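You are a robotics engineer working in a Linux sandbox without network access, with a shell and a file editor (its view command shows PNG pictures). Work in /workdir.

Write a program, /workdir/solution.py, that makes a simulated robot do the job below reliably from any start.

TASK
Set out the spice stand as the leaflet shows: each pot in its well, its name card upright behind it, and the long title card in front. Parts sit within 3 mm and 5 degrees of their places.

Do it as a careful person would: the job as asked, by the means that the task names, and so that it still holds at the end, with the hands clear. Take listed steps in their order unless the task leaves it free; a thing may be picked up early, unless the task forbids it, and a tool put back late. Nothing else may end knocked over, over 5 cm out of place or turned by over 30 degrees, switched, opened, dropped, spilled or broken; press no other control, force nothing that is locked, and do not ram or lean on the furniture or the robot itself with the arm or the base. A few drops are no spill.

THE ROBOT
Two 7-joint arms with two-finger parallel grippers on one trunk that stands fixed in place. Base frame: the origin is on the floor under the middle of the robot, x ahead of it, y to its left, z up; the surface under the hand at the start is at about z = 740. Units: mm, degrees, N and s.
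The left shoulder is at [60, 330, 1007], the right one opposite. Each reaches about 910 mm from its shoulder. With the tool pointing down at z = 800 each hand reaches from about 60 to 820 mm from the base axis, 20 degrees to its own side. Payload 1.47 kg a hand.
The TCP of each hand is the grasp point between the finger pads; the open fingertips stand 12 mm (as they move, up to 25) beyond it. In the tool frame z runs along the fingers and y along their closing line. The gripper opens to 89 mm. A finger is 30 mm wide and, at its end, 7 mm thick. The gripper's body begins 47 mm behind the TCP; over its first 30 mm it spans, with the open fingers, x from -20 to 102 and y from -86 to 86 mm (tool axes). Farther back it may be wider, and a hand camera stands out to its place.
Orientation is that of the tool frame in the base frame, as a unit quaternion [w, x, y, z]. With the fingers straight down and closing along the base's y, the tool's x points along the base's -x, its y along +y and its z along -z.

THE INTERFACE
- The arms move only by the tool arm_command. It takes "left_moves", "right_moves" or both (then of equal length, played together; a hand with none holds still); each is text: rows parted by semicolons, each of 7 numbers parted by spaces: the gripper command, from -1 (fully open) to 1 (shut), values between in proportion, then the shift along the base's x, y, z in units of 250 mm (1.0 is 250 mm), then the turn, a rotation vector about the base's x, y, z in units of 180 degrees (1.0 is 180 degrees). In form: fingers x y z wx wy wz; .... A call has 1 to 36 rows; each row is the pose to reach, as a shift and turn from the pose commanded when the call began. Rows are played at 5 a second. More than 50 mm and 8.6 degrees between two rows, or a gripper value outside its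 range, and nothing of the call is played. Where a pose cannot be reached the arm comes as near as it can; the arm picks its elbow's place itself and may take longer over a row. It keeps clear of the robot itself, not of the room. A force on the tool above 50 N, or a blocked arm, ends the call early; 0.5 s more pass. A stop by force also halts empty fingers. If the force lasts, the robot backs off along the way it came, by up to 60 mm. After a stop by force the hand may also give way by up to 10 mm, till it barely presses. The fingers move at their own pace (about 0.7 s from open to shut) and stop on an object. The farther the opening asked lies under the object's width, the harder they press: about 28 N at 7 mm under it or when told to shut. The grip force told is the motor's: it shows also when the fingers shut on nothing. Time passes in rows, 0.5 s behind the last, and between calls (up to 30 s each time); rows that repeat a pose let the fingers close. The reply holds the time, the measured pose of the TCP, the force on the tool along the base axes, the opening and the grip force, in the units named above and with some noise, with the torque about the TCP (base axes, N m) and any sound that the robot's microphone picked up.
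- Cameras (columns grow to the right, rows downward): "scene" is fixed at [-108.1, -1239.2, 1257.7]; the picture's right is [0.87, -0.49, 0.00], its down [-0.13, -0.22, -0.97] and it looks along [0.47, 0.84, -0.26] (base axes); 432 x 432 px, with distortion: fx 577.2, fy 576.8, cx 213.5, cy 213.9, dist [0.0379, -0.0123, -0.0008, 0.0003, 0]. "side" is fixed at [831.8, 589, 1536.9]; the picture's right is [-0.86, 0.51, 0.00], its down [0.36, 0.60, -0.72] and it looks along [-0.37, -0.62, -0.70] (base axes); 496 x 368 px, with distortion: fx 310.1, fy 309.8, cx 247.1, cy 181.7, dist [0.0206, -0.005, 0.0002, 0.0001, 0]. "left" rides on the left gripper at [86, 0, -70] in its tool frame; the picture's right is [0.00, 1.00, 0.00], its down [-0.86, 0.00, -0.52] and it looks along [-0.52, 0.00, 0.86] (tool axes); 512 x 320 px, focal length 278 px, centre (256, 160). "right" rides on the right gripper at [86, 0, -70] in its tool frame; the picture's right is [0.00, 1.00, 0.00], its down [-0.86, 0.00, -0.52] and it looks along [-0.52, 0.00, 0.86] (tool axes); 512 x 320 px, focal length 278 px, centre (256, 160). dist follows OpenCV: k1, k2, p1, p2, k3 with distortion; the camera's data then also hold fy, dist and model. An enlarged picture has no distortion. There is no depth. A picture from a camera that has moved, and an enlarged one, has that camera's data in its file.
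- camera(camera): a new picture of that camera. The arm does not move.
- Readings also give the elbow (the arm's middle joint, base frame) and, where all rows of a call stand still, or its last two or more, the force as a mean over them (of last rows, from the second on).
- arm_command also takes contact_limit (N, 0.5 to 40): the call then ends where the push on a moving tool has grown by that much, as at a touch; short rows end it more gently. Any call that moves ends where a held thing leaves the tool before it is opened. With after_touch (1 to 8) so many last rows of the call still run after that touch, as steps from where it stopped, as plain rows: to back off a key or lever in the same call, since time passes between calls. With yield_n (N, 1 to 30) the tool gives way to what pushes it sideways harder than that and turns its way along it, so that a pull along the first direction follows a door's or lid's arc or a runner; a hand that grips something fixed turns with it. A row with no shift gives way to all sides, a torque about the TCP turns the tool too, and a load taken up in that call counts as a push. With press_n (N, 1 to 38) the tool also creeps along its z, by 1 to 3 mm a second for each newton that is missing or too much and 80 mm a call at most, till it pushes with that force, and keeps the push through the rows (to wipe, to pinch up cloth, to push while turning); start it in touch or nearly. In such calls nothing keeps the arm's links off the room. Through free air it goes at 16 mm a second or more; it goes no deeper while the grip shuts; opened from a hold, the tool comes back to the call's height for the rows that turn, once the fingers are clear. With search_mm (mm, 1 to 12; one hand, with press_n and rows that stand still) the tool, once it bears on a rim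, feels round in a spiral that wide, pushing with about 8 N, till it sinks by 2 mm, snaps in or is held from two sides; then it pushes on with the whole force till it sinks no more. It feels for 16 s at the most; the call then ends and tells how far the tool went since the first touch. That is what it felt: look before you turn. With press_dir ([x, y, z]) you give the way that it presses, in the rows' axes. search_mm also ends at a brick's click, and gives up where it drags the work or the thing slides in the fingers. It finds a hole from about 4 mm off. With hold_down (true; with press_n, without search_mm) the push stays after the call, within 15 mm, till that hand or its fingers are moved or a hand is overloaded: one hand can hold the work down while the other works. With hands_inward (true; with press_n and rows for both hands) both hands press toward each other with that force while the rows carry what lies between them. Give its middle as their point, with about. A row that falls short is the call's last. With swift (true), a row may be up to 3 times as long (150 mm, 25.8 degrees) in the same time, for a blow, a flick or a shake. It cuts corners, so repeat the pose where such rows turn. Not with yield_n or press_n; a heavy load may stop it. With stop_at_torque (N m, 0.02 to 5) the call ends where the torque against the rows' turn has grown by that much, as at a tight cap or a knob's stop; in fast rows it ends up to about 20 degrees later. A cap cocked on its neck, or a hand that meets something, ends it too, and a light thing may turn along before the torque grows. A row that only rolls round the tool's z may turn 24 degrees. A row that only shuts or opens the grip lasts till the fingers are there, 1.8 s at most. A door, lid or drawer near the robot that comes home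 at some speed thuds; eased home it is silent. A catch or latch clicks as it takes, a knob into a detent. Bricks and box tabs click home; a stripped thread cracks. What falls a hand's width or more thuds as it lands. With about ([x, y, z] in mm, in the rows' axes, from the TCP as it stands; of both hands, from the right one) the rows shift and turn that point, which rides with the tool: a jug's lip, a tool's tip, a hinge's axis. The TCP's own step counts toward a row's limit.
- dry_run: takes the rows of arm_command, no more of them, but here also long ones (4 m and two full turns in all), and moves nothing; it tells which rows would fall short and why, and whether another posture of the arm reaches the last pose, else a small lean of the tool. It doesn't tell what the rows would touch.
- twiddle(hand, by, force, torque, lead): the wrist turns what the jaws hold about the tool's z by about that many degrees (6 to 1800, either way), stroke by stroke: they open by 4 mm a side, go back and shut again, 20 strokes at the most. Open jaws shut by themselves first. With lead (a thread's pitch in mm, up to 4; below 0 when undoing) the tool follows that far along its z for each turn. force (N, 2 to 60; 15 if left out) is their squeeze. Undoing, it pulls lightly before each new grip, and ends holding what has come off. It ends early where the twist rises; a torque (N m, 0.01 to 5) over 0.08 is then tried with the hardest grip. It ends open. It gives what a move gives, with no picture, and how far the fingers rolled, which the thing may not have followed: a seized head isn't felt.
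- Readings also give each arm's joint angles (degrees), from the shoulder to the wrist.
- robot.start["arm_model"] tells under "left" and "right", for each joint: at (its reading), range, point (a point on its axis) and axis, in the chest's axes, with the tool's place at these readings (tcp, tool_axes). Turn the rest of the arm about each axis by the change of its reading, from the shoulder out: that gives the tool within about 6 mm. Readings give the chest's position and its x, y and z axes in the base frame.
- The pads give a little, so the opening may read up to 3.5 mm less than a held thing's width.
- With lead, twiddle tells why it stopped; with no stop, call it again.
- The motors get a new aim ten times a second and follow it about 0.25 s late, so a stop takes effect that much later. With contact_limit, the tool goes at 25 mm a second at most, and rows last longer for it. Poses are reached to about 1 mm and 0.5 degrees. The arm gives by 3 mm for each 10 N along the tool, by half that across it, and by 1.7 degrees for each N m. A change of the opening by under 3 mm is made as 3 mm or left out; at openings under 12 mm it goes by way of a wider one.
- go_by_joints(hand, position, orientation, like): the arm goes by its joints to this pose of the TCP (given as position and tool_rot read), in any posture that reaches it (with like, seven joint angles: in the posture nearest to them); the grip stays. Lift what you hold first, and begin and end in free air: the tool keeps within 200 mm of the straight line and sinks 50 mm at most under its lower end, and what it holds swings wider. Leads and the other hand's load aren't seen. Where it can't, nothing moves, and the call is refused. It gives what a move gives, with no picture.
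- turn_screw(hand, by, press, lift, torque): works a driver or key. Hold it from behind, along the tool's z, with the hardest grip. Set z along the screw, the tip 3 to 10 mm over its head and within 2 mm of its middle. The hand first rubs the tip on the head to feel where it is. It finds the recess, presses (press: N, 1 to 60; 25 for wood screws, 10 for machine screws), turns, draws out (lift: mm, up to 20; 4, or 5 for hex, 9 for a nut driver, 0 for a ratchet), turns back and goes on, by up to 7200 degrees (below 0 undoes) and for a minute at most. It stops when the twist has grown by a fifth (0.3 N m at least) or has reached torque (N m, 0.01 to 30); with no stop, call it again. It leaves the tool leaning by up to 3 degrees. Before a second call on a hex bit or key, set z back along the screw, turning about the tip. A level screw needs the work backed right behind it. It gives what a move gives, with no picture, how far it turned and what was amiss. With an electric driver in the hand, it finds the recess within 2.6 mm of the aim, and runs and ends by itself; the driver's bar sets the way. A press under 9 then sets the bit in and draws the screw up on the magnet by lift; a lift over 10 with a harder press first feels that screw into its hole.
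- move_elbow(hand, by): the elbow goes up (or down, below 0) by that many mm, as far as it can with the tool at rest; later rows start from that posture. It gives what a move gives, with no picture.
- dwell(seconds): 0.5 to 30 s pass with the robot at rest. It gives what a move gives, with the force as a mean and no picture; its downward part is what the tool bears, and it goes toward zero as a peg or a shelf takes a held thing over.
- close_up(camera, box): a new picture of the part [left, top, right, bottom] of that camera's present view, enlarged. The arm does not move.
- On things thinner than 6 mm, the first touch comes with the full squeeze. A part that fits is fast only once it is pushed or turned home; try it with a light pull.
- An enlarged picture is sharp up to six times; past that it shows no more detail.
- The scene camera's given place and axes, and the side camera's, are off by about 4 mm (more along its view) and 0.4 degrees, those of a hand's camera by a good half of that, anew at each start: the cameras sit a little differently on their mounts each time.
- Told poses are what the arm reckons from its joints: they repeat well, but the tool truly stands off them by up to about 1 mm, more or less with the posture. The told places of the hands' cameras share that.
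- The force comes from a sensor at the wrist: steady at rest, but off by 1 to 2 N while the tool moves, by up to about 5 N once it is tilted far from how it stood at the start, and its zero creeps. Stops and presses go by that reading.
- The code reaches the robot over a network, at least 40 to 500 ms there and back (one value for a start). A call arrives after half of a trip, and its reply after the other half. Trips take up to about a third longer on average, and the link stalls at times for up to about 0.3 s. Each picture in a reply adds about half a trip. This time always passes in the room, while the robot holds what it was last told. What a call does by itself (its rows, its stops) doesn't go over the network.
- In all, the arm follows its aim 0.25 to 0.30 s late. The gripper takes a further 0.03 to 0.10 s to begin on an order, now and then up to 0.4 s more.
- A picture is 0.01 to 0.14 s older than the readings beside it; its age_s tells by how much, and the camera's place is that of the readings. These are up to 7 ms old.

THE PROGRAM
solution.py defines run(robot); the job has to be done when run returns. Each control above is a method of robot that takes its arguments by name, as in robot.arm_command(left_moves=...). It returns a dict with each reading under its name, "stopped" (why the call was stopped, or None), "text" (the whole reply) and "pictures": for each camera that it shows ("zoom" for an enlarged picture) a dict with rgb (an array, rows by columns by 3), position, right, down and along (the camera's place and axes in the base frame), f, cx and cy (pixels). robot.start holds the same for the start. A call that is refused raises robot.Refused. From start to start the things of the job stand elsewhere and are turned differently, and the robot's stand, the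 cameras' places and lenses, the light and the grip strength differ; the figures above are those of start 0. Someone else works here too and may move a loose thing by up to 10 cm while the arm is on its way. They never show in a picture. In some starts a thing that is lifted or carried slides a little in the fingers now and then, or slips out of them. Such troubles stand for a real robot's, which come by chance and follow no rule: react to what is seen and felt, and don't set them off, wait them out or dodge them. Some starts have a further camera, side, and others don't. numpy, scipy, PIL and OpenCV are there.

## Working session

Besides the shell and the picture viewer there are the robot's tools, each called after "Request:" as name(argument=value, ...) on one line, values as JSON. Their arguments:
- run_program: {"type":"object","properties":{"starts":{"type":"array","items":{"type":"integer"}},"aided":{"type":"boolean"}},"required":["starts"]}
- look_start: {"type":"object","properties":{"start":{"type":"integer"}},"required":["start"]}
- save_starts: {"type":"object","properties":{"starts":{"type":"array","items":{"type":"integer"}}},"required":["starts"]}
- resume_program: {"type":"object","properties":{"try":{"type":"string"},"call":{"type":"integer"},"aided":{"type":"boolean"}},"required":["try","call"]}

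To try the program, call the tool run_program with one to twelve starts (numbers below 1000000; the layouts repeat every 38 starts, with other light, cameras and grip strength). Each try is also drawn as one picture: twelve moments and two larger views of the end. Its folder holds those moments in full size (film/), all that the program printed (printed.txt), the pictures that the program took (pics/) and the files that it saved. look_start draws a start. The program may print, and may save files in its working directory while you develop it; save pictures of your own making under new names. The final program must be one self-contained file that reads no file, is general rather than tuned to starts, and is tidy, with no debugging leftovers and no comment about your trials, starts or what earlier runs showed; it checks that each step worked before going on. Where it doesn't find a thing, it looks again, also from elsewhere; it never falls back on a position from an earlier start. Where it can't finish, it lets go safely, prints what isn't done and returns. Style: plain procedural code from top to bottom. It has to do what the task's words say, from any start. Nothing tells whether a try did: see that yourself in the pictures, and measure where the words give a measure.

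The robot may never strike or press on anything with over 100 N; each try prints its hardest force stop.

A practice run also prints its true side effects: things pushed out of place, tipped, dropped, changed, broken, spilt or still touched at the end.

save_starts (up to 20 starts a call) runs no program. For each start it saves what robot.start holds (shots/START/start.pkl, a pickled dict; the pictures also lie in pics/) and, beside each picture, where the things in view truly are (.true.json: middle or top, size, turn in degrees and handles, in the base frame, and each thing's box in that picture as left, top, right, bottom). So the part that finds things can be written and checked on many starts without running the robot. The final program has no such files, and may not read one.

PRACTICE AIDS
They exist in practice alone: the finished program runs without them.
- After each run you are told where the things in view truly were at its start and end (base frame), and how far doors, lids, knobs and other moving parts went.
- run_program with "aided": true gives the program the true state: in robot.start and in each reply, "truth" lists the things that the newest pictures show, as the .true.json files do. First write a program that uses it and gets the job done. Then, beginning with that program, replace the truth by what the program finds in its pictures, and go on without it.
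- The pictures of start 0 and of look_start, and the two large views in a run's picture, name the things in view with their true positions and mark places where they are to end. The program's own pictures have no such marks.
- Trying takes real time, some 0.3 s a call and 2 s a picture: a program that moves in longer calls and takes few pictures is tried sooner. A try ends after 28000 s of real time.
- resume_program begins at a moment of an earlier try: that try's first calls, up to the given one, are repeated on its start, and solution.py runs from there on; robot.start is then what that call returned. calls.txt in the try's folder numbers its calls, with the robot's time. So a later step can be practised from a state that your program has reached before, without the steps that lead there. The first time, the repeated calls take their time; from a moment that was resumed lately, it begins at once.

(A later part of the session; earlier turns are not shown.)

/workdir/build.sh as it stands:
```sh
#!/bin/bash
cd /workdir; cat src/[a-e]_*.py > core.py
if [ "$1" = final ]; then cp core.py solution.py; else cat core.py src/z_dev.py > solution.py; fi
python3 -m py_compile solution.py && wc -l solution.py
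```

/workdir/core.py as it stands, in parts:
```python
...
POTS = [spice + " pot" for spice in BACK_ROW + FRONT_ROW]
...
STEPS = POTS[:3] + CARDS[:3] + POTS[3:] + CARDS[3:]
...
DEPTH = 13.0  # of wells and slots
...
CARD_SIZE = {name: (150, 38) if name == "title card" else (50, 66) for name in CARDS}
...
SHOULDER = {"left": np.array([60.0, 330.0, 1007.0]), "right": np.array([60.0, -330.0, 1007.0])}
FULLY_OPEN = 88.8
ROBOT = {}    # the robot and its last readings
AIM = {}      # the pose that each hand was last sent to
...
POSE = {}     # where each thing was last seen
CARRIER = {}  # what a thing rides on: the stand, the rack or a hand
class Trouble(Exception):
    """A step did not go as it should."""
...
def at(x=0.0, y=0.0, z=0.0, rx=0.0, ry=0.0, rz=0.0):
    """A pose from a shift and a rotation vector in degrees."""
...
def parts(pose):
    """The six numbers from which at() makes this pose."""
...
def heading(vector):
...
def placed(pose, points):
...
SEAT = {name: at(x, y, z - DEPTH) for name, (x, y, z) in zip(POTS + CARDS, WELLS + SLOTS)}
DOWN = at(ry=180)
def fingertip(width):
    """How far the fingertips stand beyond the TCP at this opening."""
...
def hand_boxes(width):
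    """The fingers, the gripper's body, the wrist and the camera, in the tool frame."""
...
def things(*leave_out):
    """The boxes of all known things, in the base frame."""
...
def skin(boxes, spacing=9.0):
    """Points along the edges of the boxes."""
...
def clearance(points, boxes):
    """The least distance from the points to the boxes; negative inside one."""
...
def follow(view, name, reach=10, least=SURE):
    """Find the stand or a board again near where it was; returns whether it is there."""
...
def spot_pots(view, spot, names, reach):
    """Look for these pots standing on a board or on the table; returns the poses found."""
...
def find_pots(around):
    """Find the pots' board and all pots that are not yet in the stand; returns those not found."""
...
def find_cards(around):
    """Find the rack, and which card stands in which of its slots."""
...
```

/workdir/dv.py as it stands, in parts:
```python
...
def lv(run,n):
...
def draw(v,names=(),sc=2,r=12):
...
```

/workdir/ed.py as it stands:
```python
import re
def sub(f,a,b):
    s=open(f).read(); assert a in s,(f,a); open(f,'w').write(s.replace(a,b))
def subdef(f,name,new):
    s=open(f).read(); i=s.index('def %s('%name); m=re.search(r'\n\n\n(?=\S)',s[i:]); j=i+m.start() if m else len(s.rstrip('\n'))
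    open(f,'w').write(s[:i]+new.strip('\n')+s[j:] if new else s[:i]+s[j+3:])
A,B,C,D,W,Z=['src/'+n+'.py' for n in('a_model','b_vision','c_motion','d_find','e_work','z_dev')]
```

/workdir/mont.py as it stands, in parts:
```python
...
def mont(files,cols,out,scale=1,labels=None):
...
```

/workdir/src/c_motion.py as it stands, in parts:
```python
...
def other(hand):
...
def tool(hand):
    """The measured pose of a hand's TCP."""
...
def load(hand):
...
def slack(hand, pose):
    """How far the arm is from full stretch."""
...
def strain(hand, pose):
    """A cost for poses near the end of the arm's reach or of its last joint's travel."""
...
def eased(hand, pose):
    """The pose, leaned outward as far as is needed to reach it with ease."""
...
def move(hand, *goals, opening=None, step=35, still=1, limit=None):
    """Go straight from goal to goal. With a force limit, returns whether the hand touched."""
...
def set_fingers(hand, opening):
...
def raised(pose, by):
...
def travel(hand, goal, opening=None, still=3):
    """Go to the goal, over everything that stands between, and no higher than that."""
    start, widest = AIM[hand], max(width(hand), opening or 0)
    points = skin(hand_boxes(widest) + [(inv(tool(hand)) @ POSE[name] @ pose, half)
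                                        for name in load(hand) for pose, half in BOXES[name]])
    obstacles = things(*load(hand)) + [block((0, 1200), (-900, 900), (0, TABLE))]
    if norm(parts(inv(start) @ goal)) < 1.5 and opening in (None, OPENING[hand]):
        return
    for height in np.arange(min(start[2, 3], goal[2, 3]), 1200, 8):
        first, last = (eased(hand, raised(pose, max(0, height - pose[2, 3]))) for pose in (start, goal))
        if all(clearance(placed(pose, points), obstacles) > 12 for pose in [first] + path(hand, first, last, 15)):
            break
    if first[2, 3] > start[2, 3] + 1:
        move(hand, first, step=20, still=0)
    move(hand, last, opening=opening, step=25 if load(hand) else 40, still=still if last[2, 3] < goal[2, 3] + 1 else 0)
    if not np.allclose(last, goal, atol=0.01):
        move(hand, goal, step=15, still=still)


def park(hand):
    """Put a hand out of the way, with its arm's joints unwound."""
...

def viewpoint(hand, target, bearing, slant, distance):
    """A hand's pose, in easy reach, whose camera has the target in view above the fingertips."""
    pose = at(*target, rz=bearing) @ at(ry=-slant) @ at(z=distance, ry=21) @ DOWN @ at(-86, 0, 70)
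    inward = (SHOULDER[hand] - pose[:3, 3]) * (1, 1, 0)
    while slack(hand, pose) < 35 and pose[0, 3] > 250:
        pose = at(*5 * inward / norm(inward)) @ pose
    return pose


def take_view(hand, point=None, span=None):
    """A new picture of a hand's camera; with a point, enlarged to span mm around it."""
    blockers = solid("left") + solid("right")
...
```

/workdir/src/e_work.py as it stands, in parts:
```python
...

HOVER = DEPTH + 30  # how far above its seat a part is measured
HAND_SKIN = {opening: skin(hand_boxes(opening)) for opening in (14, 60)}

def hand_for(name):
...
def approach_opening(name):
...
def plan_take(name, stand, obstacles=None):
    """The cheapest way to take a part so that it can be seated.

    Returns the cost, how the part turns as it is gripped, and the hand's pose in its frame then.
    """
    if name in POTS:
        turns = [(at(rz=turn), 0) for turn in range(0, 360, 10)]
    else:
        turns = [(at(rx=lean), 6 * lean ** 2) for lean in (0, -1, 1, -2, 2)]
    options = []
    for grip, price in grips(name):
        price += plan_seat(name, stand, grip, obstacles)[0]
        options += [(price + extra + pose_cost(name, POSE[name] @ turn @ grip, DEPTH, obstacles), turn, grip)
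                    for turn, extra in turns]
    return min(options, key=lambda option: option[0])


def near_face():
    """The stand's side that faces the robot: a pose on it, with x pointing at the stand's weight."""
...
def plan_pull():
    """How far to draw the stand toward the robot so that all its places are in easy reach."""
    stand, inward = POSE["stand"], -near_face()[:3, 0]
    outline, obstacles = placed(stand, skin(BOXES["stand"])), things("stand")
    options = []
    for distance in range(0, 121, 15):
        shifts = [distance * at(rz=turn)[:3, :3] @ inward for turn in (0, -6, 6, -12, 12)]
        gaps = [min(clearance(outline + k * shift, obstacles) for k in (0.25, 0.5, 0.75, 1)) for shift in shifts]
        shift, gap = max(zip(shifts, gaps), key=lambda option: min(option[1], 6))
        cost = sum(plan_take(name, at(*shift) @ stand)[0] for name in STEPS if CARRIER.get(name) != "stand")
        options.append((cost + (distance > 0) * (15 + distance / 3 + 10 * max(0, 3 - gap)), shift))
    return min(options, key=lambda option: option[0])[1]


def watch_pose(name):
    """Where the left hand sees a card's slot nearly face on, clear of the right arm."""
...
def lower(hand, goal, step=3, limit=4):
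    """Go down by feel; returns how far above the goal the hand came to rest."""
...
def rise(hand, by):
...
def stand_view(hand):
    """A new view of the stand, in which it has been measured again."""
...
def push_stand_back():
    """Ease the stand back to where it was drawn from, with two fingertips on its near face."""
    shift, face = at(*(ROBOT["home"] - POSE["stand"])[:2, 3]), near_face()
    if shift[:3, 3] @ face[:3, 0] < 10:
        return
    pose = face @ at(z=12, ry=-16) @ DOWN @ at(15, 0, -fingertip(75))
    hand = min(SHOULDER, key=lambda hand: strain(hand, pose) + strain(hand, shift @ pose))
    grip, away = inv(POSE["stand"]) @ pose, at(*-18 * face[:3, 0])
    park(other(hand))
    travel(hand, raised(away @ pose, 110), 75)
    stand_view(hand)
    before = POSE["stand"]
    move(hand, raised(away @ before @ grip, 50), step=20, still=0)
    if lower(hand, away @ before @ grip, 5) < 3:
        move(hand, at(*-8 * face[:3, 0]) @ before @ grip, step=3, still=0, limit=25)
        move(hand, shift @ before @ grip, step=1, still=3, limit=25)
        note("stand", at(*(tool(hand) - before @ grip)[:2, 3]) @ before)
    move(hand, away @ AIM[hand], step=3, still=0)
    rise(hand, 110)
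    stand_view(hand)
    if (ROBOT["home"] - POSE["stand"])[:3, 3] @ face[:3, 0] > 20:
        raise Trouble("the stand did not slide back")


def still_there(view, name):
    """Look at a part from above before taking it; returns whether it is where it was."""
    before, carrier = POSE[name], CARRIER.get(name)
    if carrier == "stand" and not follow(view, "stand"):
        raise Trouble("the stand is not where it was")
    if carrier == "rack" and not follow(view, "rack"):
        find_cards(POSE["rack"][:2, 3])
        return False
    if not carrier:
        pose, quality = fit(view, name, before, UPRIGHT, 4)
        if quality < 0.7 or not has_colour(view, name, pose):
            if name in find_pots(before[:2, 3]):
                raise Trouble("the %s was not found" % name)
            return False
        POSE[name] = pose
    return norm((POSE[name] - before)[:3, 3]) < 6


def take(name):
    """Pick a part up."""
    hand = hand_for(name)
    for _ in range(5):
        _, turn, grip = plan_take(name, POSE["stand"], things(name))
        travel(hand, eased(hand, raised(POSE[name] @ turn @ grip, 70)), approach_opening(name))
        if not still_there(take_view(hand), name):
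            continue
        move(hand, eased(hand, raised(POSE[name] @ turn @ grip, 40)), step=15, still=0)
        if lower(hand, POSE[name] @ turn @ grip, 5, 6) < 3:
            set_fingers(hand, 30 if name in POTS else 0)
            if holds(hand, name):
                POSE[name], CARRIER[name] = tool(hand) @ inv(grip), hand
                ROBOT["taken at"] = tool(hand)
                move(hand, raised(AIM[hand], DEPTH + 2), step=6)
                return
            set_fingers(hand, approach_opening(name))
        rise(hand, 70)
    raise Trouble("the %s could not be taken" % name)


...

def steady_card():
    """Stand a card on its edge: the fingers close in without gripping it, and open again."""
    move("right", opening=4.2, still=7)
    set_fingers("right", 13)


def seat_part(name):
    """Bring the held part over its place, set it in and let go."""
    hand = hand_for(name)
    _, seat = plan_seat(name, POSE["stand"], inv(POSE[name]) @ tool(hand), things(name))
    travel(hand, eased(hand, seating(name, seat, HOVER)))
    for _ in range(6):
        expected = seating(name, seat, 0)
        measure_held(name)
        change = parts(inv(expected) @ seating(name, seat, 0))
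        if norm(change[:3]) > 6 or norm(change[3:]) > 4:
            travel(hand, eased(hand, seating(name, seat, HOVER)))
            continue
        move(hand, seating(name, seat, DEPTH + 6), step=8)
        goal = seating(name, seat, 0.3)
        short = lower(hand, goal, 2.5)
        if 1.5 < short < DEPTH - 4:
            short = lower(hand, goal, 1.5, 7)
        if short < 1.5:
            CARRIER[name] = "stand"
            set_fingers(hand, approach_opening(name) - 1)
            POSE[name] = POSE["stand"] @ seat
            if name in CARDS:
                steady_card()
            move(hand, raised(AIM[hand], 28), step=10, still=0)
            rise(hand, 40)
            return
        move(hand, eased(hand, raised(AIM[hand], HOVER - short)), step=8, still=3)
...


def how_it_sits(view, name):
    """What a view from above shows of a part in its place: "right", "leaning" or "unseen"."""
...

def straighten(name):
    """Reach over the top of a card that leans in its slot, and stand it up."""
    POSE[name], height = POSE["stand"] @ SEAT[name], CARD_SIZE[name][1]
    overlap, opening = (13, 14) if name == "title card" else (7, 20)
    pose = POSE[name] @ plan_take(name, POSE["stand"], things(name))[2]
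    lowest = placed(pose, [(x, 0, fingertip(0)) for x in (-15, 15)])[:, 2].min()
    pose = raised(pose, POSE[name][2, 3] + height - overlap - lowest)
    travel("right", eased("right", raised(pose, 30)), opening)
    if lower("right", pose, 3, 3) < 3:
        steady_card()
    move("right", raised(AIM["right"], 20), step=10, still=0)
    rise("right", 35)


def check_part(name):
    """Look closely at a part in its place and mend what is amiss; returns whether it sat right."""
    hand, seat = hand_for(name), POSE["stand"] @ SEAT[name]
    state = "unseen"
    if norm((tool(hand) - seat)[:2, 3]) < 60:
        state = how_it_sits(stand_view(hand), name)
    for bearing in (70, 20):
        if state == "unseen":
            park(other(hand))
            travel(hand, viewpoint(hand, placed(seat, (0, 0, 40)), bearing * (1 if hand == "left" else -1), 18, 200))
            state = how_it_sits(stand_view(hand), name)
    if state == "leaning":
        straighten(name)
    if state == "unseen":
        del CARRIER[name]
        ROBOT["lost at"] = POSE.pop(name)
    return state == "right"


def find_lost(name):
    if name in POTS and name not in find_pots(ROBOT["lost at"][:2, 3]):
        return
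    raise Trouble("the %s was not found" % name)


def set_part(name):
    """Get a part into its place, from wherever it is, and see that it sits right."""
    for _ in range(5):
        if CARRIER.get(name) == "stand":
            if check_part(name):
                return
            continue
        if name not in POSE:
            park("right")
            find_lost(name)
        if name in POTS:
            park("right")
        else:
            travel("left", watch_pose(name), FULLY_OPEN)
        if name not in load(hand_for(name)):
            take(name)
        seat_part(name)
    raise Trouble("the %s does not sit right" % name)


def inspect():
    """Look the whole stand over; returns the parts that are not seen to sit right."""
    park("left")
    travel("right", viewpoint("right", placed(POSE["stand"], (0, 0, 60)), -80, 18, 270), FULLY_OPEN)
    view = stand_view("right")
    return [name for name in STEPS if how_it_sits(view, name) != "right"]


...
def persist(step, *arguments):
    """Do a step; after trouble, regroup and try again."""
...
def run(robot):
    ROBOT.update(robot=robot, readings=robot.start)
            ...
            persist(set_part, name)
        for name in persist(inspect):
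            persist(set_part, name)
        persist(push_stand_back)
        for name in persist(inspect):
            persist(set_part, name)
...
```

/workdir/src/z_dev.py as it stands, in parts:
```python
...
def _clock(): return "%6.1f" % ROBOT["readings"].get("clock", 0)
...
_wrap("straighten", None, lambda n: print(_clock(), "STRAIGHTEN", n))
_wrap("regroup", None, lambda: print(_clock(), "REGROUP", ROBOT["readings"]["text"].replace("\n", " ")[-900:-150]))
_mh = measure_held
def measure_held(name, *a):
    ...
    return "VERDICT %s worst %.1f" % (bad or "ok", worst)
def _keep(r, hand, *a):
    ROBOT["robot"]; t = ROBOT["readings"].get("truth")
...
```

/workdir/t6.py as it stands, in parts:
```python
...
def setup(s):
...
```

```bash
cd /workdir && for s in 31 36; do echo == $s; grep -B12 -A1 "^trying" runs/023_start$s/log.txt | cut -c1-700 | sed 's/left_position.*right_position/../' | cut -c1-420; done; grep -E "STRAIGHTEN|leaning" runs/023_start31/log.txt; tail -22 runs/023_start31/calls.txt | tr '\n' ';'
```

```text
== 31
 316.5 SITS v34 sumac card right [-0.2 -0.2  0.  -0.3 -0.1  0. ] TRUE tilt 0
 316.5 PART paprika pot
 318.2   mv r [ 663. -144.  955.] e [-0.2 -0.   0.1] 0.1 sl 61 roll 251 w 13.2 F [-0. -0.  0.] j [10 34 11]  
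 321.0   park right [ 560. -479. 1020.] [ -18.    9.    1.   98.    0.   74. -122.] 
 325.6   mv l [680. 118. 864.] e [0.  0.4 0.2] 0.1 sl 68 roll 69 w 59.6 F [-1.  0. -0.] j [12 42 12]  
 325.6   fit v35 paprika pot d [0.1 0.  0.  0.  0.  0. ] q 0.93
 327.1   mv l [681. 118. 834.] e [ 0.  -0.1  0.4] 0.2 sl 71 roll 70 w 59.6 F [-0.  0.  0.] j [12 44 12]  
 329.9   mv l [680. 118. 794.] e [-0.   0.2  0.1] 0.2 sl 76 roll 70 w 59.6 F [-0.  0. -0.] j [12 47 12]  
 329.9   lower short -0.1
 331.5   mv l [681. 118. 794.] e [0. 0. 0.] 0.0 sl 76 roll 70 w 44.7 F [-1.  0.  0.] j [12 47 12]  
 333.1   mv l [680. 118. 809.] e [-0.1  0.3  0.2] 0.1 sl 75 roll 70 w 44.7 F [-0.  0. -1.] j [12 46 12]  
 334.9   mv l [680. 118. 872.] e [0.2 0.3 1.2] 0.1 sl 66 roll 69 w 44.7 F [-0.  0. -1.] j [12 41 13]  
trying again: the paprika pot slipped out of the fingers
 337.4 REGROUP clock: 337.4 ..: [560.6, -479.0, 1020.0] right_tool_rot: [-0.001, 0.609, 0.793, 0.001] right_wrist_force: [-0.3, 0.2, 0.1] right_ft_torque: [-0.02, -0.05, -0.01] right_width: 13.2 right_grasp_force: 0.1 right_joint angles: [-17.7, 8.7, 1.2, 97.6, 0.0, 73.8, -121.5] right_elbow: [152.1, -357.9, 1288.9] left joints allow a turn about the tool's z of: [90.0, -320.0] chest position
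== 36
 112.3   fit v13 stand [592.  -72.2 740.   -0.   -0.  -91. ] q 0.96
 112.3   fit v13 salt pot d [ 0.4  0.  -0.1 -0.   0.   0. ] q 0.98
 112.3 SITS v13 salt pot right [ 0.4  0.  -0.1 -0.   0.   0. ] TRUE tilt 0
 112.3 PART pepper pot
 112.3   park right [ 560. -480. 1020.] [ -19.    8.    2.   98.   -0.   74. -122.] 
 115.4   mv l [609. 122. 864.] e [-0.3 -0.1 -0.2] 0.2 sl 134 roll 71 w 58.8 F [ 1. -0.  0.] j [10 28 15]  
 115.4   fit v14 pepper pot d [-0.1  0.2  0.   0.   0.   0. ] q 0.77
 117.1   mv l [609. 122. 835.] e [ 0.4 -0.4 -1. ] 0.2 sl 139 roll 72 w 58.8 F [ 1. -0.  0.] j [10 30 14]  
 119.9   mv l [609. 122. 794.] e [-0.4 -0.2 -0. ] 0.2 sl 143 roll 72 w 58.8 F [1. 0. 0.] j [10 34 14]  
 119.9   lower short 0.0
 121.4   mv l [609. 122. 794.] e [0. 0. 0.] 0.0 sl 143 roll 72 w 44.9 F [1. 0. 1.] j [10 34 14]  
 123.0   mv l [609. 122. 809.] e [-0.1  0.1 -0.2] 0.2 sl 142 roll 72 w 44.9 F [ 1.  0. -0.] j [10 33 14]  
trying again: the pepper pot slipped out of the fingers
 124.8 REGROUP clock: 124.8 ..: [559.8, -480.1, 1020.0] right_tool_rot: [0.0, 0.609, 0.793, 0.001] right_wrist_force: [-0.2, 0.0, 0.2] right_ft_torque: [0.01, -0.01, 0.02] right_width: 88.7 right_grasp_force: 0.1 right_joint angles: [-18.7, 8.5, 2.1, 97.8, -0.2, 73.6, -121.6] right_elbow: [151.1, -358.8, 1288.9] left joints allow a turn about the tool's z of: [100.0, -310.0] chest position: [-0.0, 
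 277.6 SITS v31 sumac card leaning [ 0.5 -0.2  0.  -5.   0.1  0. ] TRUE tilt 5
 277.6 STRAIGHTEN sumac card
 290.4 SITS v32 sumac card leaning [ 0.6 -0.2  0.1 -6.   0.   0. ] TRUE tilt 6
 290.4 STRAIGHTEN sumac card
 303.4 SITS v33 sumac card leaning [ 0.6 -0.1  0.1 -5.8  0.1  0. ] TRUE tilt 6
 303.4 STRAIGHTEN sumac card
154 311.7 s arm_command;155 313.3 s arm_command;156 314.5 s arm_command;157 316.5 s arm_command;158 316.8 s camera;159 318.2 s arm_command;160 321.0 s go_by_joints;161 325.6 s arm_command;162 325.8 s camera;163 327.1 s arm_command;164 329.9 s arm_command;165 331.5 s arm_command;166 333.1 s arm_command;167 334.9 s arm_command;168 337.4 s arm_command;169 339.1 s arm_command;170 341.6 s go_by_joints;171 346.7 s arm_command;172 347.0 s camera;173 348.8 s camera;174 349.1 s camera;175 349.5 s camera;
```

```bash
cd /workdir && echo == 1; grep -E "STRAIGHTEN|leaning|unseen|INSPECT" runs/023_start1/log.txt | cut -c1-110; grep -A14 "INSPECT \['oregano" runs/023_start1/log.txt | grep -c mv; grep -B16 "INSPECT \['pepper" runs/023_start1/log.txt | head -0; grep -E " mv | park" runs/023_start1/log.txt | awk '$1>505 && $1<575' | cut -c1-130 | head -16; echo == 7; grep -B14 -m1 "^trying" runs/023_start7/log.txt | cut -c1-130; echo == 17; grep -B5 "^trying" runs/023_start17/log.txt | cut -c1-150
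```

```text
== 1
 510.0 SITS v57 oregano card leaning [-0.2 -0.4 -0.   3.6 -0.   0.2] TRUE tilt 0
 510.0 INSPECT ['oregano card']
 558.3 SITS v61 pepper card leaning [ 0.2  0.2 -0.2 -6.6 -0.   0. ] TRUE tilt 7
 558.3 SITS v61 paprika pot unseen [-0.1 -0.4 -0.2  0.2  0.1 -0. ] TRUE tilt 0
 558.3 SITS v61 title card leaning [-0.4 -0.1 -0.1 -3.2  0.  -0. ] TRUE tilt 0
 558.3 INSPECT ['pepper card', 'paprika pot', 'title card']
 560.6 SITS v62 pepper card leaning [ 0.3  0.1 -0.6 -4.9 -0.3  0. ] TRUE tilt 7
 560.6 STRAIGHTEN pepper card
 584.9 SITS v64 pepper card leaning [ 0.3  0.1 -0.6 -4.8 -0.4 -0. ] TRUE tilt 7
 584.9 STRAIGHTEN pepper card
 606.7 SITS v66 pepper card leaning [ 0.3  0.1 -0.6 -4.9 -0.4 -0. ] TRUE tilt 7
 606.7 STRAIGHTEN pepper card
 628.9 SITS v68 pepper card leaning [ 0.2  0.1 -0.6 -5.  -0.3 -0. ] TRUE tilt 7
 628.9 STRAIGHTEN pepper card
6
 507.9   park left [ 560.  479. 1020.] [ -22.    8.    5.   98.   -1.   73. -121.] 
 510.0   mv r [577.  71. 982.] e [-0.  -0.1  0.2] 0.1 sl 35 roll 242 w 88.3 F [-0.  0. -0.] j [27 39 18]  
 510.0   park left [ 560.  479. 1020.] [ -22.    8.    5.   98.   -1.   73. -121.] 
 512.6   mv r [582. -20. 913.] e [ 0.6 -0.2 -0.5] 0.3 sl 98 roll 259 w 88.3 F [-0.  0. -0.] j [17 30 17]  
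 512.6   park left [ 560.  479. 1020.] [ -22.    8.    5.   98.   -1.   73. -121.] 
 516.6   mv r [448.  75. 875.] e [-0.   0.2 -0.1] 0.2 sl 196 roll 308 w 75.6 F [0. 0. 0.] j [25 19 26]  
 518.5   mv r [448.  75. 814.] e [ 1.  -0.6  0.5] 0.2 sl 204 roll 306 w 75.6 F [0. 0. 0.] j [28 26 23]  
 521.6   mv r [448.  76. 765.] e [-0.   0.   0.1] 0.2 sl 204 roll 305 w 75.6 F [-0.  0.  0.] j [30 32 19]  
 523.1   mv r [458.  75. 765.] e [-0.1 -0.2  0. ] 0.2 sl 198 roll 306 w 75.6 F [ 0.  0. -0.] j [30 33 19]  
 549.0   mv r [563.  78. 764.] e [ 6.9  2.3 -1.4] 0.8 sl 123 roll 315 w 75.6 F [-11.  -0.   2.] j [24 45 20]  
 551.0   mv r [551.  76. 764.] e [ 0.4 -0.3  0.1] 0.3 sl 135 roll 313 w 75.1 F [ 0.  0. -0.] j [25 43 20]  
 553.9   mv r [552.  76. 874.] e [0.  0.2 0.3] 0.2 sl 127 roll 315 w 75.1 F [ 0.  0. -0.] j [21 32 26]  
 553.9   park left [ 560.  479. 1020.] [ -22.    8.    5.   98.   -1.   73. -121.] 
 558.3   mv r [606.  26. 982.] e [-0.1 -0.3  0.3] 0.3 sl 35 roll 247 w 88.8 F [ 0.  0. -0.] j [22 39 18]  
 558.3   park left [ 560.  479. 1020.] [ -22.    8.    5.   98.   -1.   73. -121.] 
 560.6   mv r [642. -16. 939.] e [-0.5  0.2 -0.4] 0.1 sl 37 roll 261 w 88.8 F [-0.  0.  0.] j [17 43 18]  
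== 7
 128.3   lower short 9.2
 130.8   mv l [661. 269. 874.] e [-0.8 -0.4 -0.3] 0.0 sl 116 roll 66 w 60.0 F [-0.  0. -0.] j [-2 30 11]  
 133.1   mv l [662. 268. 864.] e [-0.2 -0.4  0.2] 0.2 sl 119 roll 67 w 60.0 F [-0.  0.  0.] j [-2 31 11]  
 133.1   fit v14 salt pot d [-0.1 -0.1  0.   0.   0.   0. ] q 0.96
 135.1   mv l [662. 268. 834.] e [-0.1 -0.5 -0.3] 0.2 sl 124 roll 67 w 60.0 F [0. 0. 0.] j [-2 33 11]  
 137.6   mv l [662. 269. 803.] e [-1.5 -0.2 -8.7] 0.4 sl 127 roll 67 w 60.4 F [0. 0. 1.] j [-2 36 10] stopped in row 8 (left hand)
 137.6   lower short 8.8
 140.2   mv l [662. 268. 873.] e [ 0.8 -0.2  0. ] 0.2 sl 117 roll 66 w 60.0 F [-0.  0. -0.] j [-2 30 12]  
 142.4   mv l [661. 268. 864.] e [ 0.3  0.5 -0.4] 0.4 sl 118 roll 67 w 60.0 F [-0.  0.  0.] j [-2 31 12]  
 142.4   fit v15 salt pot d [0.1 0.1 0.  0.  0.  0. ] q 0.96
 144.6   mv l [662. 268. 834.] e [-0.2 -0.4 -0.4] 0.4 sl 122 roll 67 w 60.0 F [-0.  0. -0.] j [-2 33 11]  
 147.2   mv l [662. 268. 803.] e [-0.5 -0.9 -9.1] 0.3 sl 126 roll 67 w 60.0 F [-0.  0.  1.] j [-2 36 11] stopped in row 8 (left ha
 147.2   lower short 9.1
 149.7   mv l [662. 268. 873.] e [-0.4  0.3  0.1] 0.2 sl 115 roll 67 w 60.0 F [-0.  0. -0.] j [-2 30 12]  
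trying again: the salt pot could not be taken
== 17
  65.8   fit v8 rack [ 691.2 -299.4  740.     0.     0.   -86.5] q 0.83
  65.8 PULL [-89.79  -6.09   0.  ]
  65.8   park left [ 560.  480. 1020.] [ -18.    9.    1.   98.   -0.   74. -122.] 
  78.7   mv r [651. -61. 844.] e [ 0.3 -0.   0.2] 0.2 sl 68 roll 69 w 44.2 F [0. 0. 0.] j [ 37  44 -18]  
  78.7   fit v9 stand [676.3  -8.3 740.    0.    0.    3.4] q 0.17
trying again: the stand is not where it was
--
 571.2   mv r [666.   7. 822.] e [-1.   0.4 -1.7] 0.6 sl 147 roll 328 w 2.6 F [ 0. -0.  1.] j [19 39 12] stopped in row 10 (right hand): the force on 
 571.2   lower short 2.0
 572.9   mv r [666.   7. 822.] e [-1.5  0.2 -1.9] 0.3 sl 148 roll 328 w 2.6 F [ 0. -0.  3.] j [19 39 12]  
 572.9   lower short 2.4
 575.6   mv r [666.   7. 861.] e [-0.2  0.1 -0.1] 0.2 sl 148 roll 329 w 2.6 F [-0.  0. -0.] j [17 35 15]  
trying again: the oregano card does not go into its place
```

```bash
cd /workdir && python3 - <<'E'
from dv import *
ims=[]
for r,n in (('023_start7',14),('023_start31',36),('023_start1',57),('023_start1',61),('023_start31',32),('023_start17',9)):
    v=lv(r,n); ims.append(draw(v,list(POSE),1,8))
mont(ims,3,'v/a.png',1,list(range(6)))
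E
grep -B22 "^trying again: the oregano" runs/023_start17/log.txt | cut -c1-130 | head -14;  grep -A14 "277.6 STRAIGHTEN" runs/023_start31/log.txt | cut -c1-130 | head -9; grep -B9 "277.6 SITS" runs/023_start31/log.txt | cut -c1-130; grep -A30 -m1 "^trying again: the salt" runs/023_start7/log.txt | grep -E "lower|fit v.. salt" | head -3;  grep "POTS" runs/023_start7/log.txt
```

```text
 553.0   lower short 2.2
 555.7   mv r [666.   6. 861.] e [-0.  -0.3 -0.2] 0.3 sl 149 roll 329 w 2.6 F [-0. -0. -0.] j [17 35 14]  
 555.7   fit v58 stand [599.1   2.3 740.    0.    0.    7.1] q 0.91
 555.7   fit v59 stand [598.5   4.6 740.4   0.1   0.1   7.1] q 0.93
 555.7   fit v59 oregano card [673.6   7.  798.3  -0.1  -0.2   7.1] q 0.91
 555.7 HELD oregano card [-0.16 -0.01 -0.06  0.    0.1  -0.  ]
 558.5   mv r [667.   6. 839.] e [-0.3 -0.4  0.5] 0.3 sl 149 roll 328 w 2.6 F [-0. -0. -0.] j [19 37 12]  
 561.4   mv r [666.   7. 823.] e [-1.5  0.4 -1.9] 0.4 sl 147 roll 328 w 2.6 F [ 0. -0.  4.] j [19 39 12]  
 561.4   lower short 2.4
 562.8   mv r [666.   7. 823.] e [-1.4  0.4 -1.8] 0.4 sl 147 roll 328 w 2.6 F [ 0. -0.  4.] j [19 39 12]  
 562.8   lower short 2.3
 565.5   mv r [666.   6. 861.] e [-0.  -0.5  0.4] 0.3 sl 149 roll 329 w 2.6 F [-0.  0. -0.] j [17 35 14]  
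 565.5   fit v60 stand [599.4   2.2 740.    0.    0.    7. ] q 0.91
 565.5   fit v61 stand [598.5   4.6 740.3   0.1   0.1   7.1] q 0.92
 277.6 STRAIGHTEN sumac card
 280.1   mv r [ 662. -143.  896.] e [ 0.4 -0.1  0.1] 0.2 sl 78 roll 251 w 19.9 F [-0.  1.  0.] j [10 35 10]  
 283.3   mv r [ 662. -144.  867.] e [-0.3 -0.1 -0.3] 0.2 sl 84 roll 251 w 19.9 F [-0. -0.  0.] j [10 37  9]  
 283.3   lower short 0.3
 285.6   mv r [ 662. -144.  867.] e [0. 0. 0.] 0.0 sl 84 roll 251 w 4.0 F [-0. -0.  0.] j [10 37  9]  
 287.2   mv r [ 662. -144.  867.] e [0. 0. 0.] 0.0 sl 84 roll 251 w 12.8 F [-0. -0.  0.] j [10 37  9]  
 288.4   mv r [ 663. -143.  886.] e [-0.1  0.1  0.3] 0.1 sl 79 roll 251 w 12.8 F [-0.  0. -0.] j [10 36 10]  
 290.4   mv r [ 662. -144.  922.] e [-0.7 -0.1 -0.3] 0.1 sl 72 roll 252 w 12.8 F [-1.  0.  0.] j [10 34 10]  
 290.4   fit v32 stand [582.6 -68.3 740.   -0.   -0.  -90.7] q 0.88
 268.6   mv r [ 662. -144.  849.] e [-0.4 -0.1 -0.4] 0.3 sl 88 roll 251 w 2.3 F [2. 1. 0.] j [10 38  9]  
 268.6   lower short 0.4
 270.2   mv r [ 662. -143.  848.] e [0. 0. 0.] 0.0 sl 86 roll 251 w 12.8 F [-0.  0.  0.] j [11 38  9]  
 272.6   mv r [ 662. -143.  848.] e [0. 0. 0.] 0.0 sl 87 roll 251 w 4.0 F [-0.  0.  0.] j [11 38  9]  
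 274.2   mv r [ 662. -143.  848.] e [0. 0. 0.] 0.0 sl 87 roll 251 w 12.8 F [-0.  0.  0.] j [11 38  9]  
 275.6   mv r [ 662. -143.  876.] e [-0.1  0.4  0.2] 0.0 sl 81 roll 251 w 12.8 F [-0.  0.  0.] j [10 37  9]  
 277.6   mv r [ 662. -143.  916.] e [0.1 0.2 0.2] 0.0 sl 72 roll 251 w 12.8 F [-0. -0.  0.] j [10 35 10]  
 277.6   fit v31 stand [582.5 -68.1 740.   -0.   -0.  -90.8] q 0.89
 277.6   fit v31 sumac card [ 662.3 -143.6  783.    -3.8    4.   -90.7] q 0.82
 277.6 SITS v31 sumac card leaning [ 0.5 -0.2  0.  -5.   0.1  0. ] TRUE tilt 5
 165.5   fit v17 salt pot d [-0.1 -0.2  0.   0.   0.   0. ] q 0.96
 170.2   lower short 9.0
 175.0   fit v18 salt pot d [0.  0.2 0.  0.  0.  0. ] q 0.96
  39.4 POTS missing [] {'salt': [663.0, 269.0, 752.0], 'pepp': [577.0, 193.0, 752.0], 'suma': [754.0, 282.0, 752.0], 'papr': [656.0, 187.0, 752.0], 'turm': [582.0, 275.0, 752.0], 'oreg': [736.0, 182.0, 752.0]} True
 442.7 POTS missing [] {'salt': [645.0, 40.0, 783.0], 'pepp': [650.0, -35.0, 782.0], 'suma': [657.0, -108.0, 783.0], 'papr': [719.0, 232.0, 752.0], 'turm': [583.0, 275.0, 752.0], 'oreg': [736.0, 182.0, 752.0]} True
```

View /workdir/v/a.png

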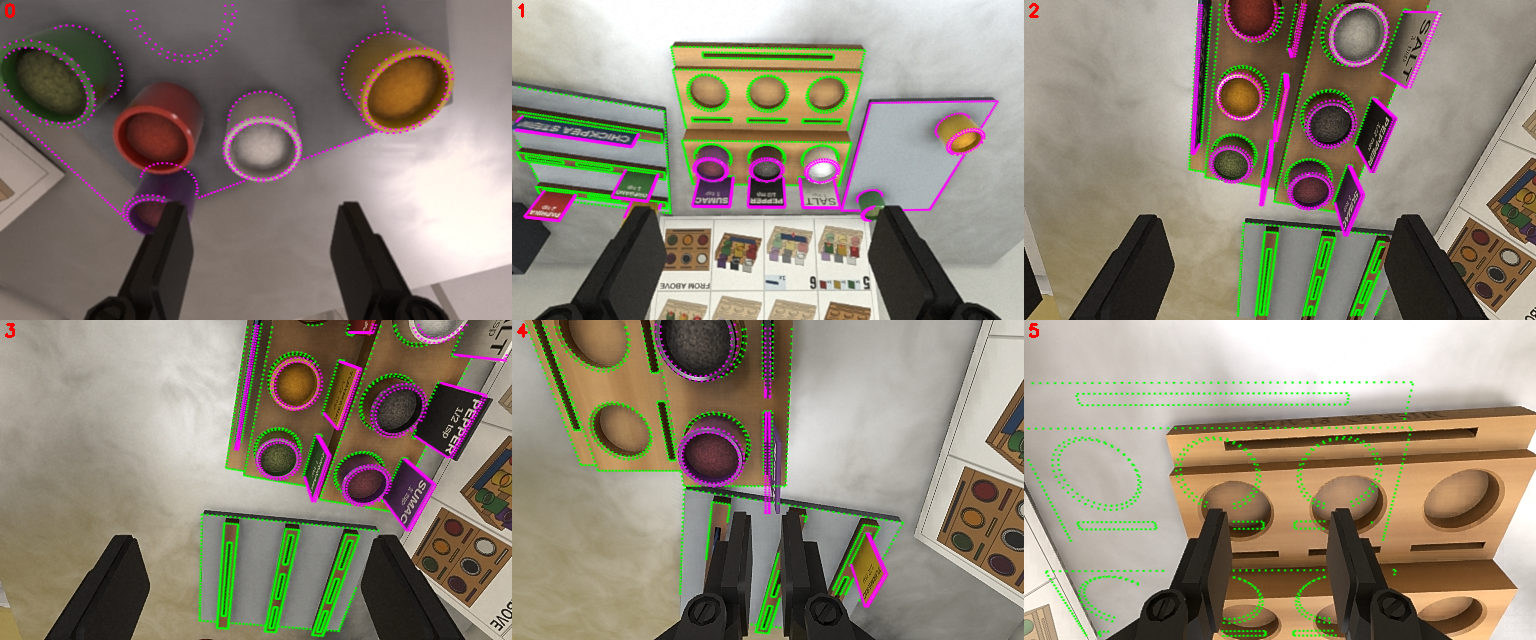

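```bash
cd /workdir && cat > e6.py <<'E'
from ed import *
subdef(C,'viewpoint','''
def viewpoint(hand, target, bearing, slant, distance):
    """A hand's pose, in easy reach, whose camera has the target in view above the fingertips."""
    pose = at(*target, rz=bearing) @ at(ry=-slant) @ at(z=distance, ry=21) @ DOWN @ at(-86, 0, 70)
    x, y, _ = target - SHOULDER[hand]
    for lean in range(0, 50, 2):
        leaned = at(*target, *np.array([y, -x, 0]) * lean / np.hypot(x, y)) @ at(*-target) @ pose
        if slack(hand, leaned) > 30:
            break
    return leaned
''')
sub(C,'obstacles) > 12 for','obstacles) > 9 for')
sub(C,'max(start[2, 3], goal[2, 3]), 1200, 8)','XX') if False else None
sub(C,'1200, 8):','1200, 4):')
sub(W,'''HOVER = DEPTH + 30  # how far above its seat a part is measured
''','''HOVER = DEPTH + 18  # how far above its seat a part is measured
LEEWAY = 38  # how far from its place the stand may be left
''')
sub(W,'''for name in STEPS if CARRIER.get(name) != "stand")
''','''for name in waiting)
''')
sub(W,'''    options = []
    for distance in range(0, 121, 15):
''','''    waiting, options = [name for name in STEPS if name in POSE and CARRIER.get(name) != "stand"], []
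    for distance in (0, 20, LEEWAY + 2, 60, 75, 90, 105, 120):
''')
sub(W,'''(15 + distance / 3 + 10 * max(0, 3 - gap)), shift))''','''(15 + distance / 3 + 10 * max(0, 3 - gap))
                        + 30 * (distance > LEEWAY + 2), shift))''')
sub(W,'''    """Ease the stand back to where it was drawn from, with two fingertips on its near face."""
    shift, face = at(*(ROBOT["home"] - POSE["stand"])[:2, 3]), near_face()
    if shift[:3, 3] @ face[:3, 0] < 10:
        return
''','''    """Ease the stand back toward where it was drawn from, with two fingertips on its near face."""
    way, face = (ROBOT["home"] - POSE["stand"])[:3, 3], near_face()
    if norm(way) < LEEWAY + 6 or way @ face[:3, 0] < norm(way) / 2:
        return
    shift = at(*way * (1 - (LEEWAY - 8) / norm(way)))
''')
sub(W,'''    if (ROBOT["home"] - POSE["stand"])[:3, 3] @ face[:3, 0] > 20:
''','''    if norm((ROBOT["home"] - POSE["stand"])[:3, 3]) > LEEWAY + 6:
''')
subdef(W,'still_there','''
def look_again(name):
    """Find a part anew, with all that stands about it."""
    if CARRIER.get(name) == "stand":
        raise Trouble("the stand is not where it was")
    if CARRIER.get(name) == "rack":
        find_cards(POSE["rack"][:2, 3])
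    elif name in find_pots(POSE[name][:2, 3]):
        ROBOT["lost at"] = POSE.pop(name)
        raise Trouble("the %s was not found" % name)


def still_there(view, name):
    """Look at a part from above before taking it; returns whether all is where it was."""
    before = dict(POSE)
    if name in CARRIER:
        seen = follow(view, CARRIER[name])
    else:
        found = spot_pots(view, POSE[name], [pot for pot in POTS if pot not in CARRIER], 120)
        POSE.update(found)
        seen = name in found
    if not seen:
        look_again(name)
    return seen and all(norm((POSE[thing] - pose)[:3, 3]) < 6 for thing, pose in before.items())
''')
sub(W,'''            set_fingers(hand, approach_opening(name))
        rise(hand, 70)
''','''            set_fingers(hand, approach_opening(name))
        rise(hand, 70)
        look_again(name)
''')
subdef(W,'steady_card','''
def steady_card(hand, pose):
    """Stand a card on its edge: the fingers close in without gripping it, and open again."""
    move(hand, pose, opening=4.2, still=7)
    set_fingers(hand, 13)
''')
sub(W,'''        if 1.5 < short < DEPTH - 4:
            short = lower(hand, goal, 1.5, 7)
        if short < 1.5:
            CARRIER[name] = "stand"
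''','''        if 3 < short < DEPTH - 4:
            short = lower(hand, goal, 1.5, 7)
        if short < 5:
            CARRIER[name], resting = "stand", tool(hand)
''')
sub(W,'                steady_card()\n','                steady_card(hand, resting)\n')
subdef(W,'straighten','''
def straighten(name):
    """Reach over the top of a card that leans in its slot, and stand it up."""
    seat, (length, height) = POSE["stand"] @ SEAT[name], CARD_SIZE[name]
    overlap, opening = (13, 14) if name == "title card" else (7, 20)
    foot = seat @ at(y=0.8 * np.sign(parts(inv(seat) @ POSE[name])[3]))
    points, options = skin(hand_boxes(opening)), []
    for hand, x, flip, tilt in itertools.product(SHOULDER, (-37, 37) if length > 100 else (0,), (0, 180), range(-50, 51, 10)):
        pose = foot @ at(x, 0, height - overlap + 15 * np.sin(np.radians(abs(tilt))), rz=flip) @ at(ry=tilt)
        pose = pose @ DOWN @ at(z=-fingertip(opening))
        gap = clearance(placed(pose, points), things(name))
        cost = strain(hand, pose) + strain(hand, raised(pose, 20)) + 30 * max(0, pose[0, 0] - 0.3)
        options.append((cost + (tilt / 12) ** 2 + max(0, 3 - gap) ** 2 + 8 * (hand == "left"), hand, pose))
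    _, hand, pose = min(options, key=lambda option: option[0])
    park(other(hand))
    travel(hand, eased(hand, raised(pose, 40)), opening)
    pose = inv(POSE["stand"]) @ pose
    stand_view(hand)
    pose = POSE["stand"] @ pose
    move(hand, raised(pose, overlap + 4), step=10, still=0)
    if lower(hand, pose, 3, 3) < 3:
        steady_card(hand, pose)
    move(hand, raised(AIM[hand], 18), step=10, still=0)
    rise(hand, 35)


def look_at(target, distance, turn=0):
    """A slanting view of a point of the stand, across its slots."""
    stand, options = POSE["stand"], []
    for hand, side in itertools.product(SHOULDER, (90, -90)):
        pose = viewpoint(hand, placed(stand, target), heading(stand[:, 0]) + side + turn, 27, distance)
        cost = strain(hand, pose) + 30 * max(0, pose[0, 0] - 0.3) + norm((pose - tool(hand))[:3, 3]) / 40
        options.append((cost + 100 * bool(load(hand)), hand, pose))
    _, hand, pose = min(options, key=lambda option: option[0])
    park(other(hand))
    travel(hand, pose, FULLY_OPEN)
    return stand_view(hand)
''')
subdef(W,'check_part','''
def check_part(name, just_set):
    """Look closely at a part in its place and mend what is amiss; returns whether it sat right."""
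    state = how_it_sits(stand_view(hand_for(name)), name) if just_set else "unseen"
    for turn in (20, -35):
        if state == "unseen":
            state = how_it_sits(look_at(placed(SEAT[name], (0, 0, 35)), 220, turn), name)
    if state == "leaning":
        straighten(name)
    if state == "unseen":
        del CARRIER[name]
        ROBOT["lost at"] = POSE.pop(name)
    return state == "right"
''')
subdef(W,'set_part','''
def set_part(name):
    """Get a part into its place, from wherever it is, and see that it sits right."""
    for _ in range(5):
        to_set = CARRIER.get(name) != "stand"
        if to_set:
            if name not in POSE:
                park("right")
                find_lost(name)
            if name in POTS:
                park("right")
            else:
                travel("left", watch_pose(name), FULLY_OPEN)
            if name not in load(hand_for(name)):
                take(name)
            seat_part(name)
        if check_part(name, to_set):
            return
    raise Trouble("the %s does not sit right" % name)
''')
subdef(W,'inspect','''
def inspect():
    """Look the whole stand over; returns the parts that are not seen to sit right."""
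    view = look_at((0, 0, 60), 300)
    return [name for name in STEPS if how_it_sits(view, name) != "right"]
''')
sub(W,'''        for name in persist(inspect):
            persist(set_part, name)
        persist(push_stand_back)
''','''        persist(push_stand_back)
''')
sub(Z,'''def _keep(''','''_arm = {}
def _keep(''')
sub(Z,'''print(_clock(), "REGROUP", ROBOT["readings"]["text"].replace("\\n", " ")[-900:-150]))''','''print(_clock(), "REGROUP", ROBOT["readings"]["stopped"], "lost at", parts(ROBOT.get("lost at", at())).round(), ROBOT["readings"]["text"].split("right_elbow")[1].split("chest position")[0][25:].replace("\\n", " ")))''')
E
python3 e6.py; ./build.sh; python3 - <<'E'
from t6 import *
import dv
for s in (1,7,17,20,31,9):
    setup(s); print(s,'pull',plan_pull().round())
    POSE['stand']=at(-38)@POSE['stand']
    for hand,side in itertools.product(SHOULDER,(90,-90)):
        p=viewpoint(hand,placed(POSE['stand'],(0,0,60)),heading(POSE['stand'][:,0])+side,27,300); cam=placed(p,(86,0,-70))-placed(POSE['stand'],(0,0,60))
        print('  ',hand,side,p[:3,3].round(),int(strain(hand,p)),int(slack(hand,p)),round(p[0,0],1),cam.round(),end=';')
    print()
E
```

```text
1234 solution.py
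1 pull [-105.    2.    0.]
   left 90 [ 601.   76. 1007.] 11 96 -1.0 [-136.    2.  267.];   left -90 [ 661.   86. 1010.] 0 34 1.0 [101.  13. 282.];   right 90 [ 595.   72. 1005.] 0 37 -1.0 [-144.   -3.  263.];   right -90 [ 639.   41. 1008.] 0 37 1.0 [ 72. -47. 287.];
7 pull [-90.  -6.   0.]
   left 90 [ 611.  -39. 1007.] 0 33 -1.0 [-136.  -10.  267.];   left -90 [ 654.   -6. 1009.] 0 33 1.0 [ 78.  45. 286.];   right 90 [ 611.  -39. 1007.] 12 73 -1.0 [-136.  -10.  267.];   right -90 [ 658.  -52. 1010.] 0 42 1.0 [ 84. -16. 288.];
17 pull [-120.   -8.    0.]
   left 90 [ 620.  -40. 1008.] 0 32 0.1 [ -32. -112.  277.];   left -90 [ 645.   28. 1007.] 0 30 -0.1 [-10. 136. 267.];   right 90 [ 651.  -58. 1007.] 0 33 0.1 [  10. -136.  267.];   right -90 [ 619.   15. 1007.] 0 40 -0.1 [-43. 118. 272.];
20 pull [-120.    6.    0.]
   left 90 [ 665.   83. 1010.] 0 30 1.0 [101.   8. 282.];   left -90 [ 605.   76. 1007.] 16 93 -1.0 [-136.    7.  267.];   right 90 [ 643.   39. 1008.] 0 36 1.0 [ 72. -51. 287.];   right -90 [ 599.   72. 1005.] 0 33 -1.0 [-144.    2.  263.];
31 pull [-105.    4.    0.]
   left 90 [ 598.  -70. 1005.] 0 36 -1.0 [-144.   10.  263.];   left -90 [ 642.  -44. 1009.] 0 32 1.0 [ 72.  40. 289.];   right 90 [ 604.  -74. 1007.] 5 92 -1.0 [-136.    5.  267.];   right -90 [ 664.  -89. 1010.] 0 34 1.0 [101. -20. 282.];
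9 pull [-40.  -2.   0.]
   left 90 [ 538.  -93. 1007.] 0 54 -1.0 [-136.   -7.  267.];   left -90 [ 596.  -66. 1009.] 0 32 1.0 [ 99.  37. 281.];   right 90 [ 538.  -93. 1007.] 13 153 -1.0 [-136.   -7.  267.];   right -90 [ 624.  -89. 1007.] 0 32 1.0 [136.   7. 267.];
```

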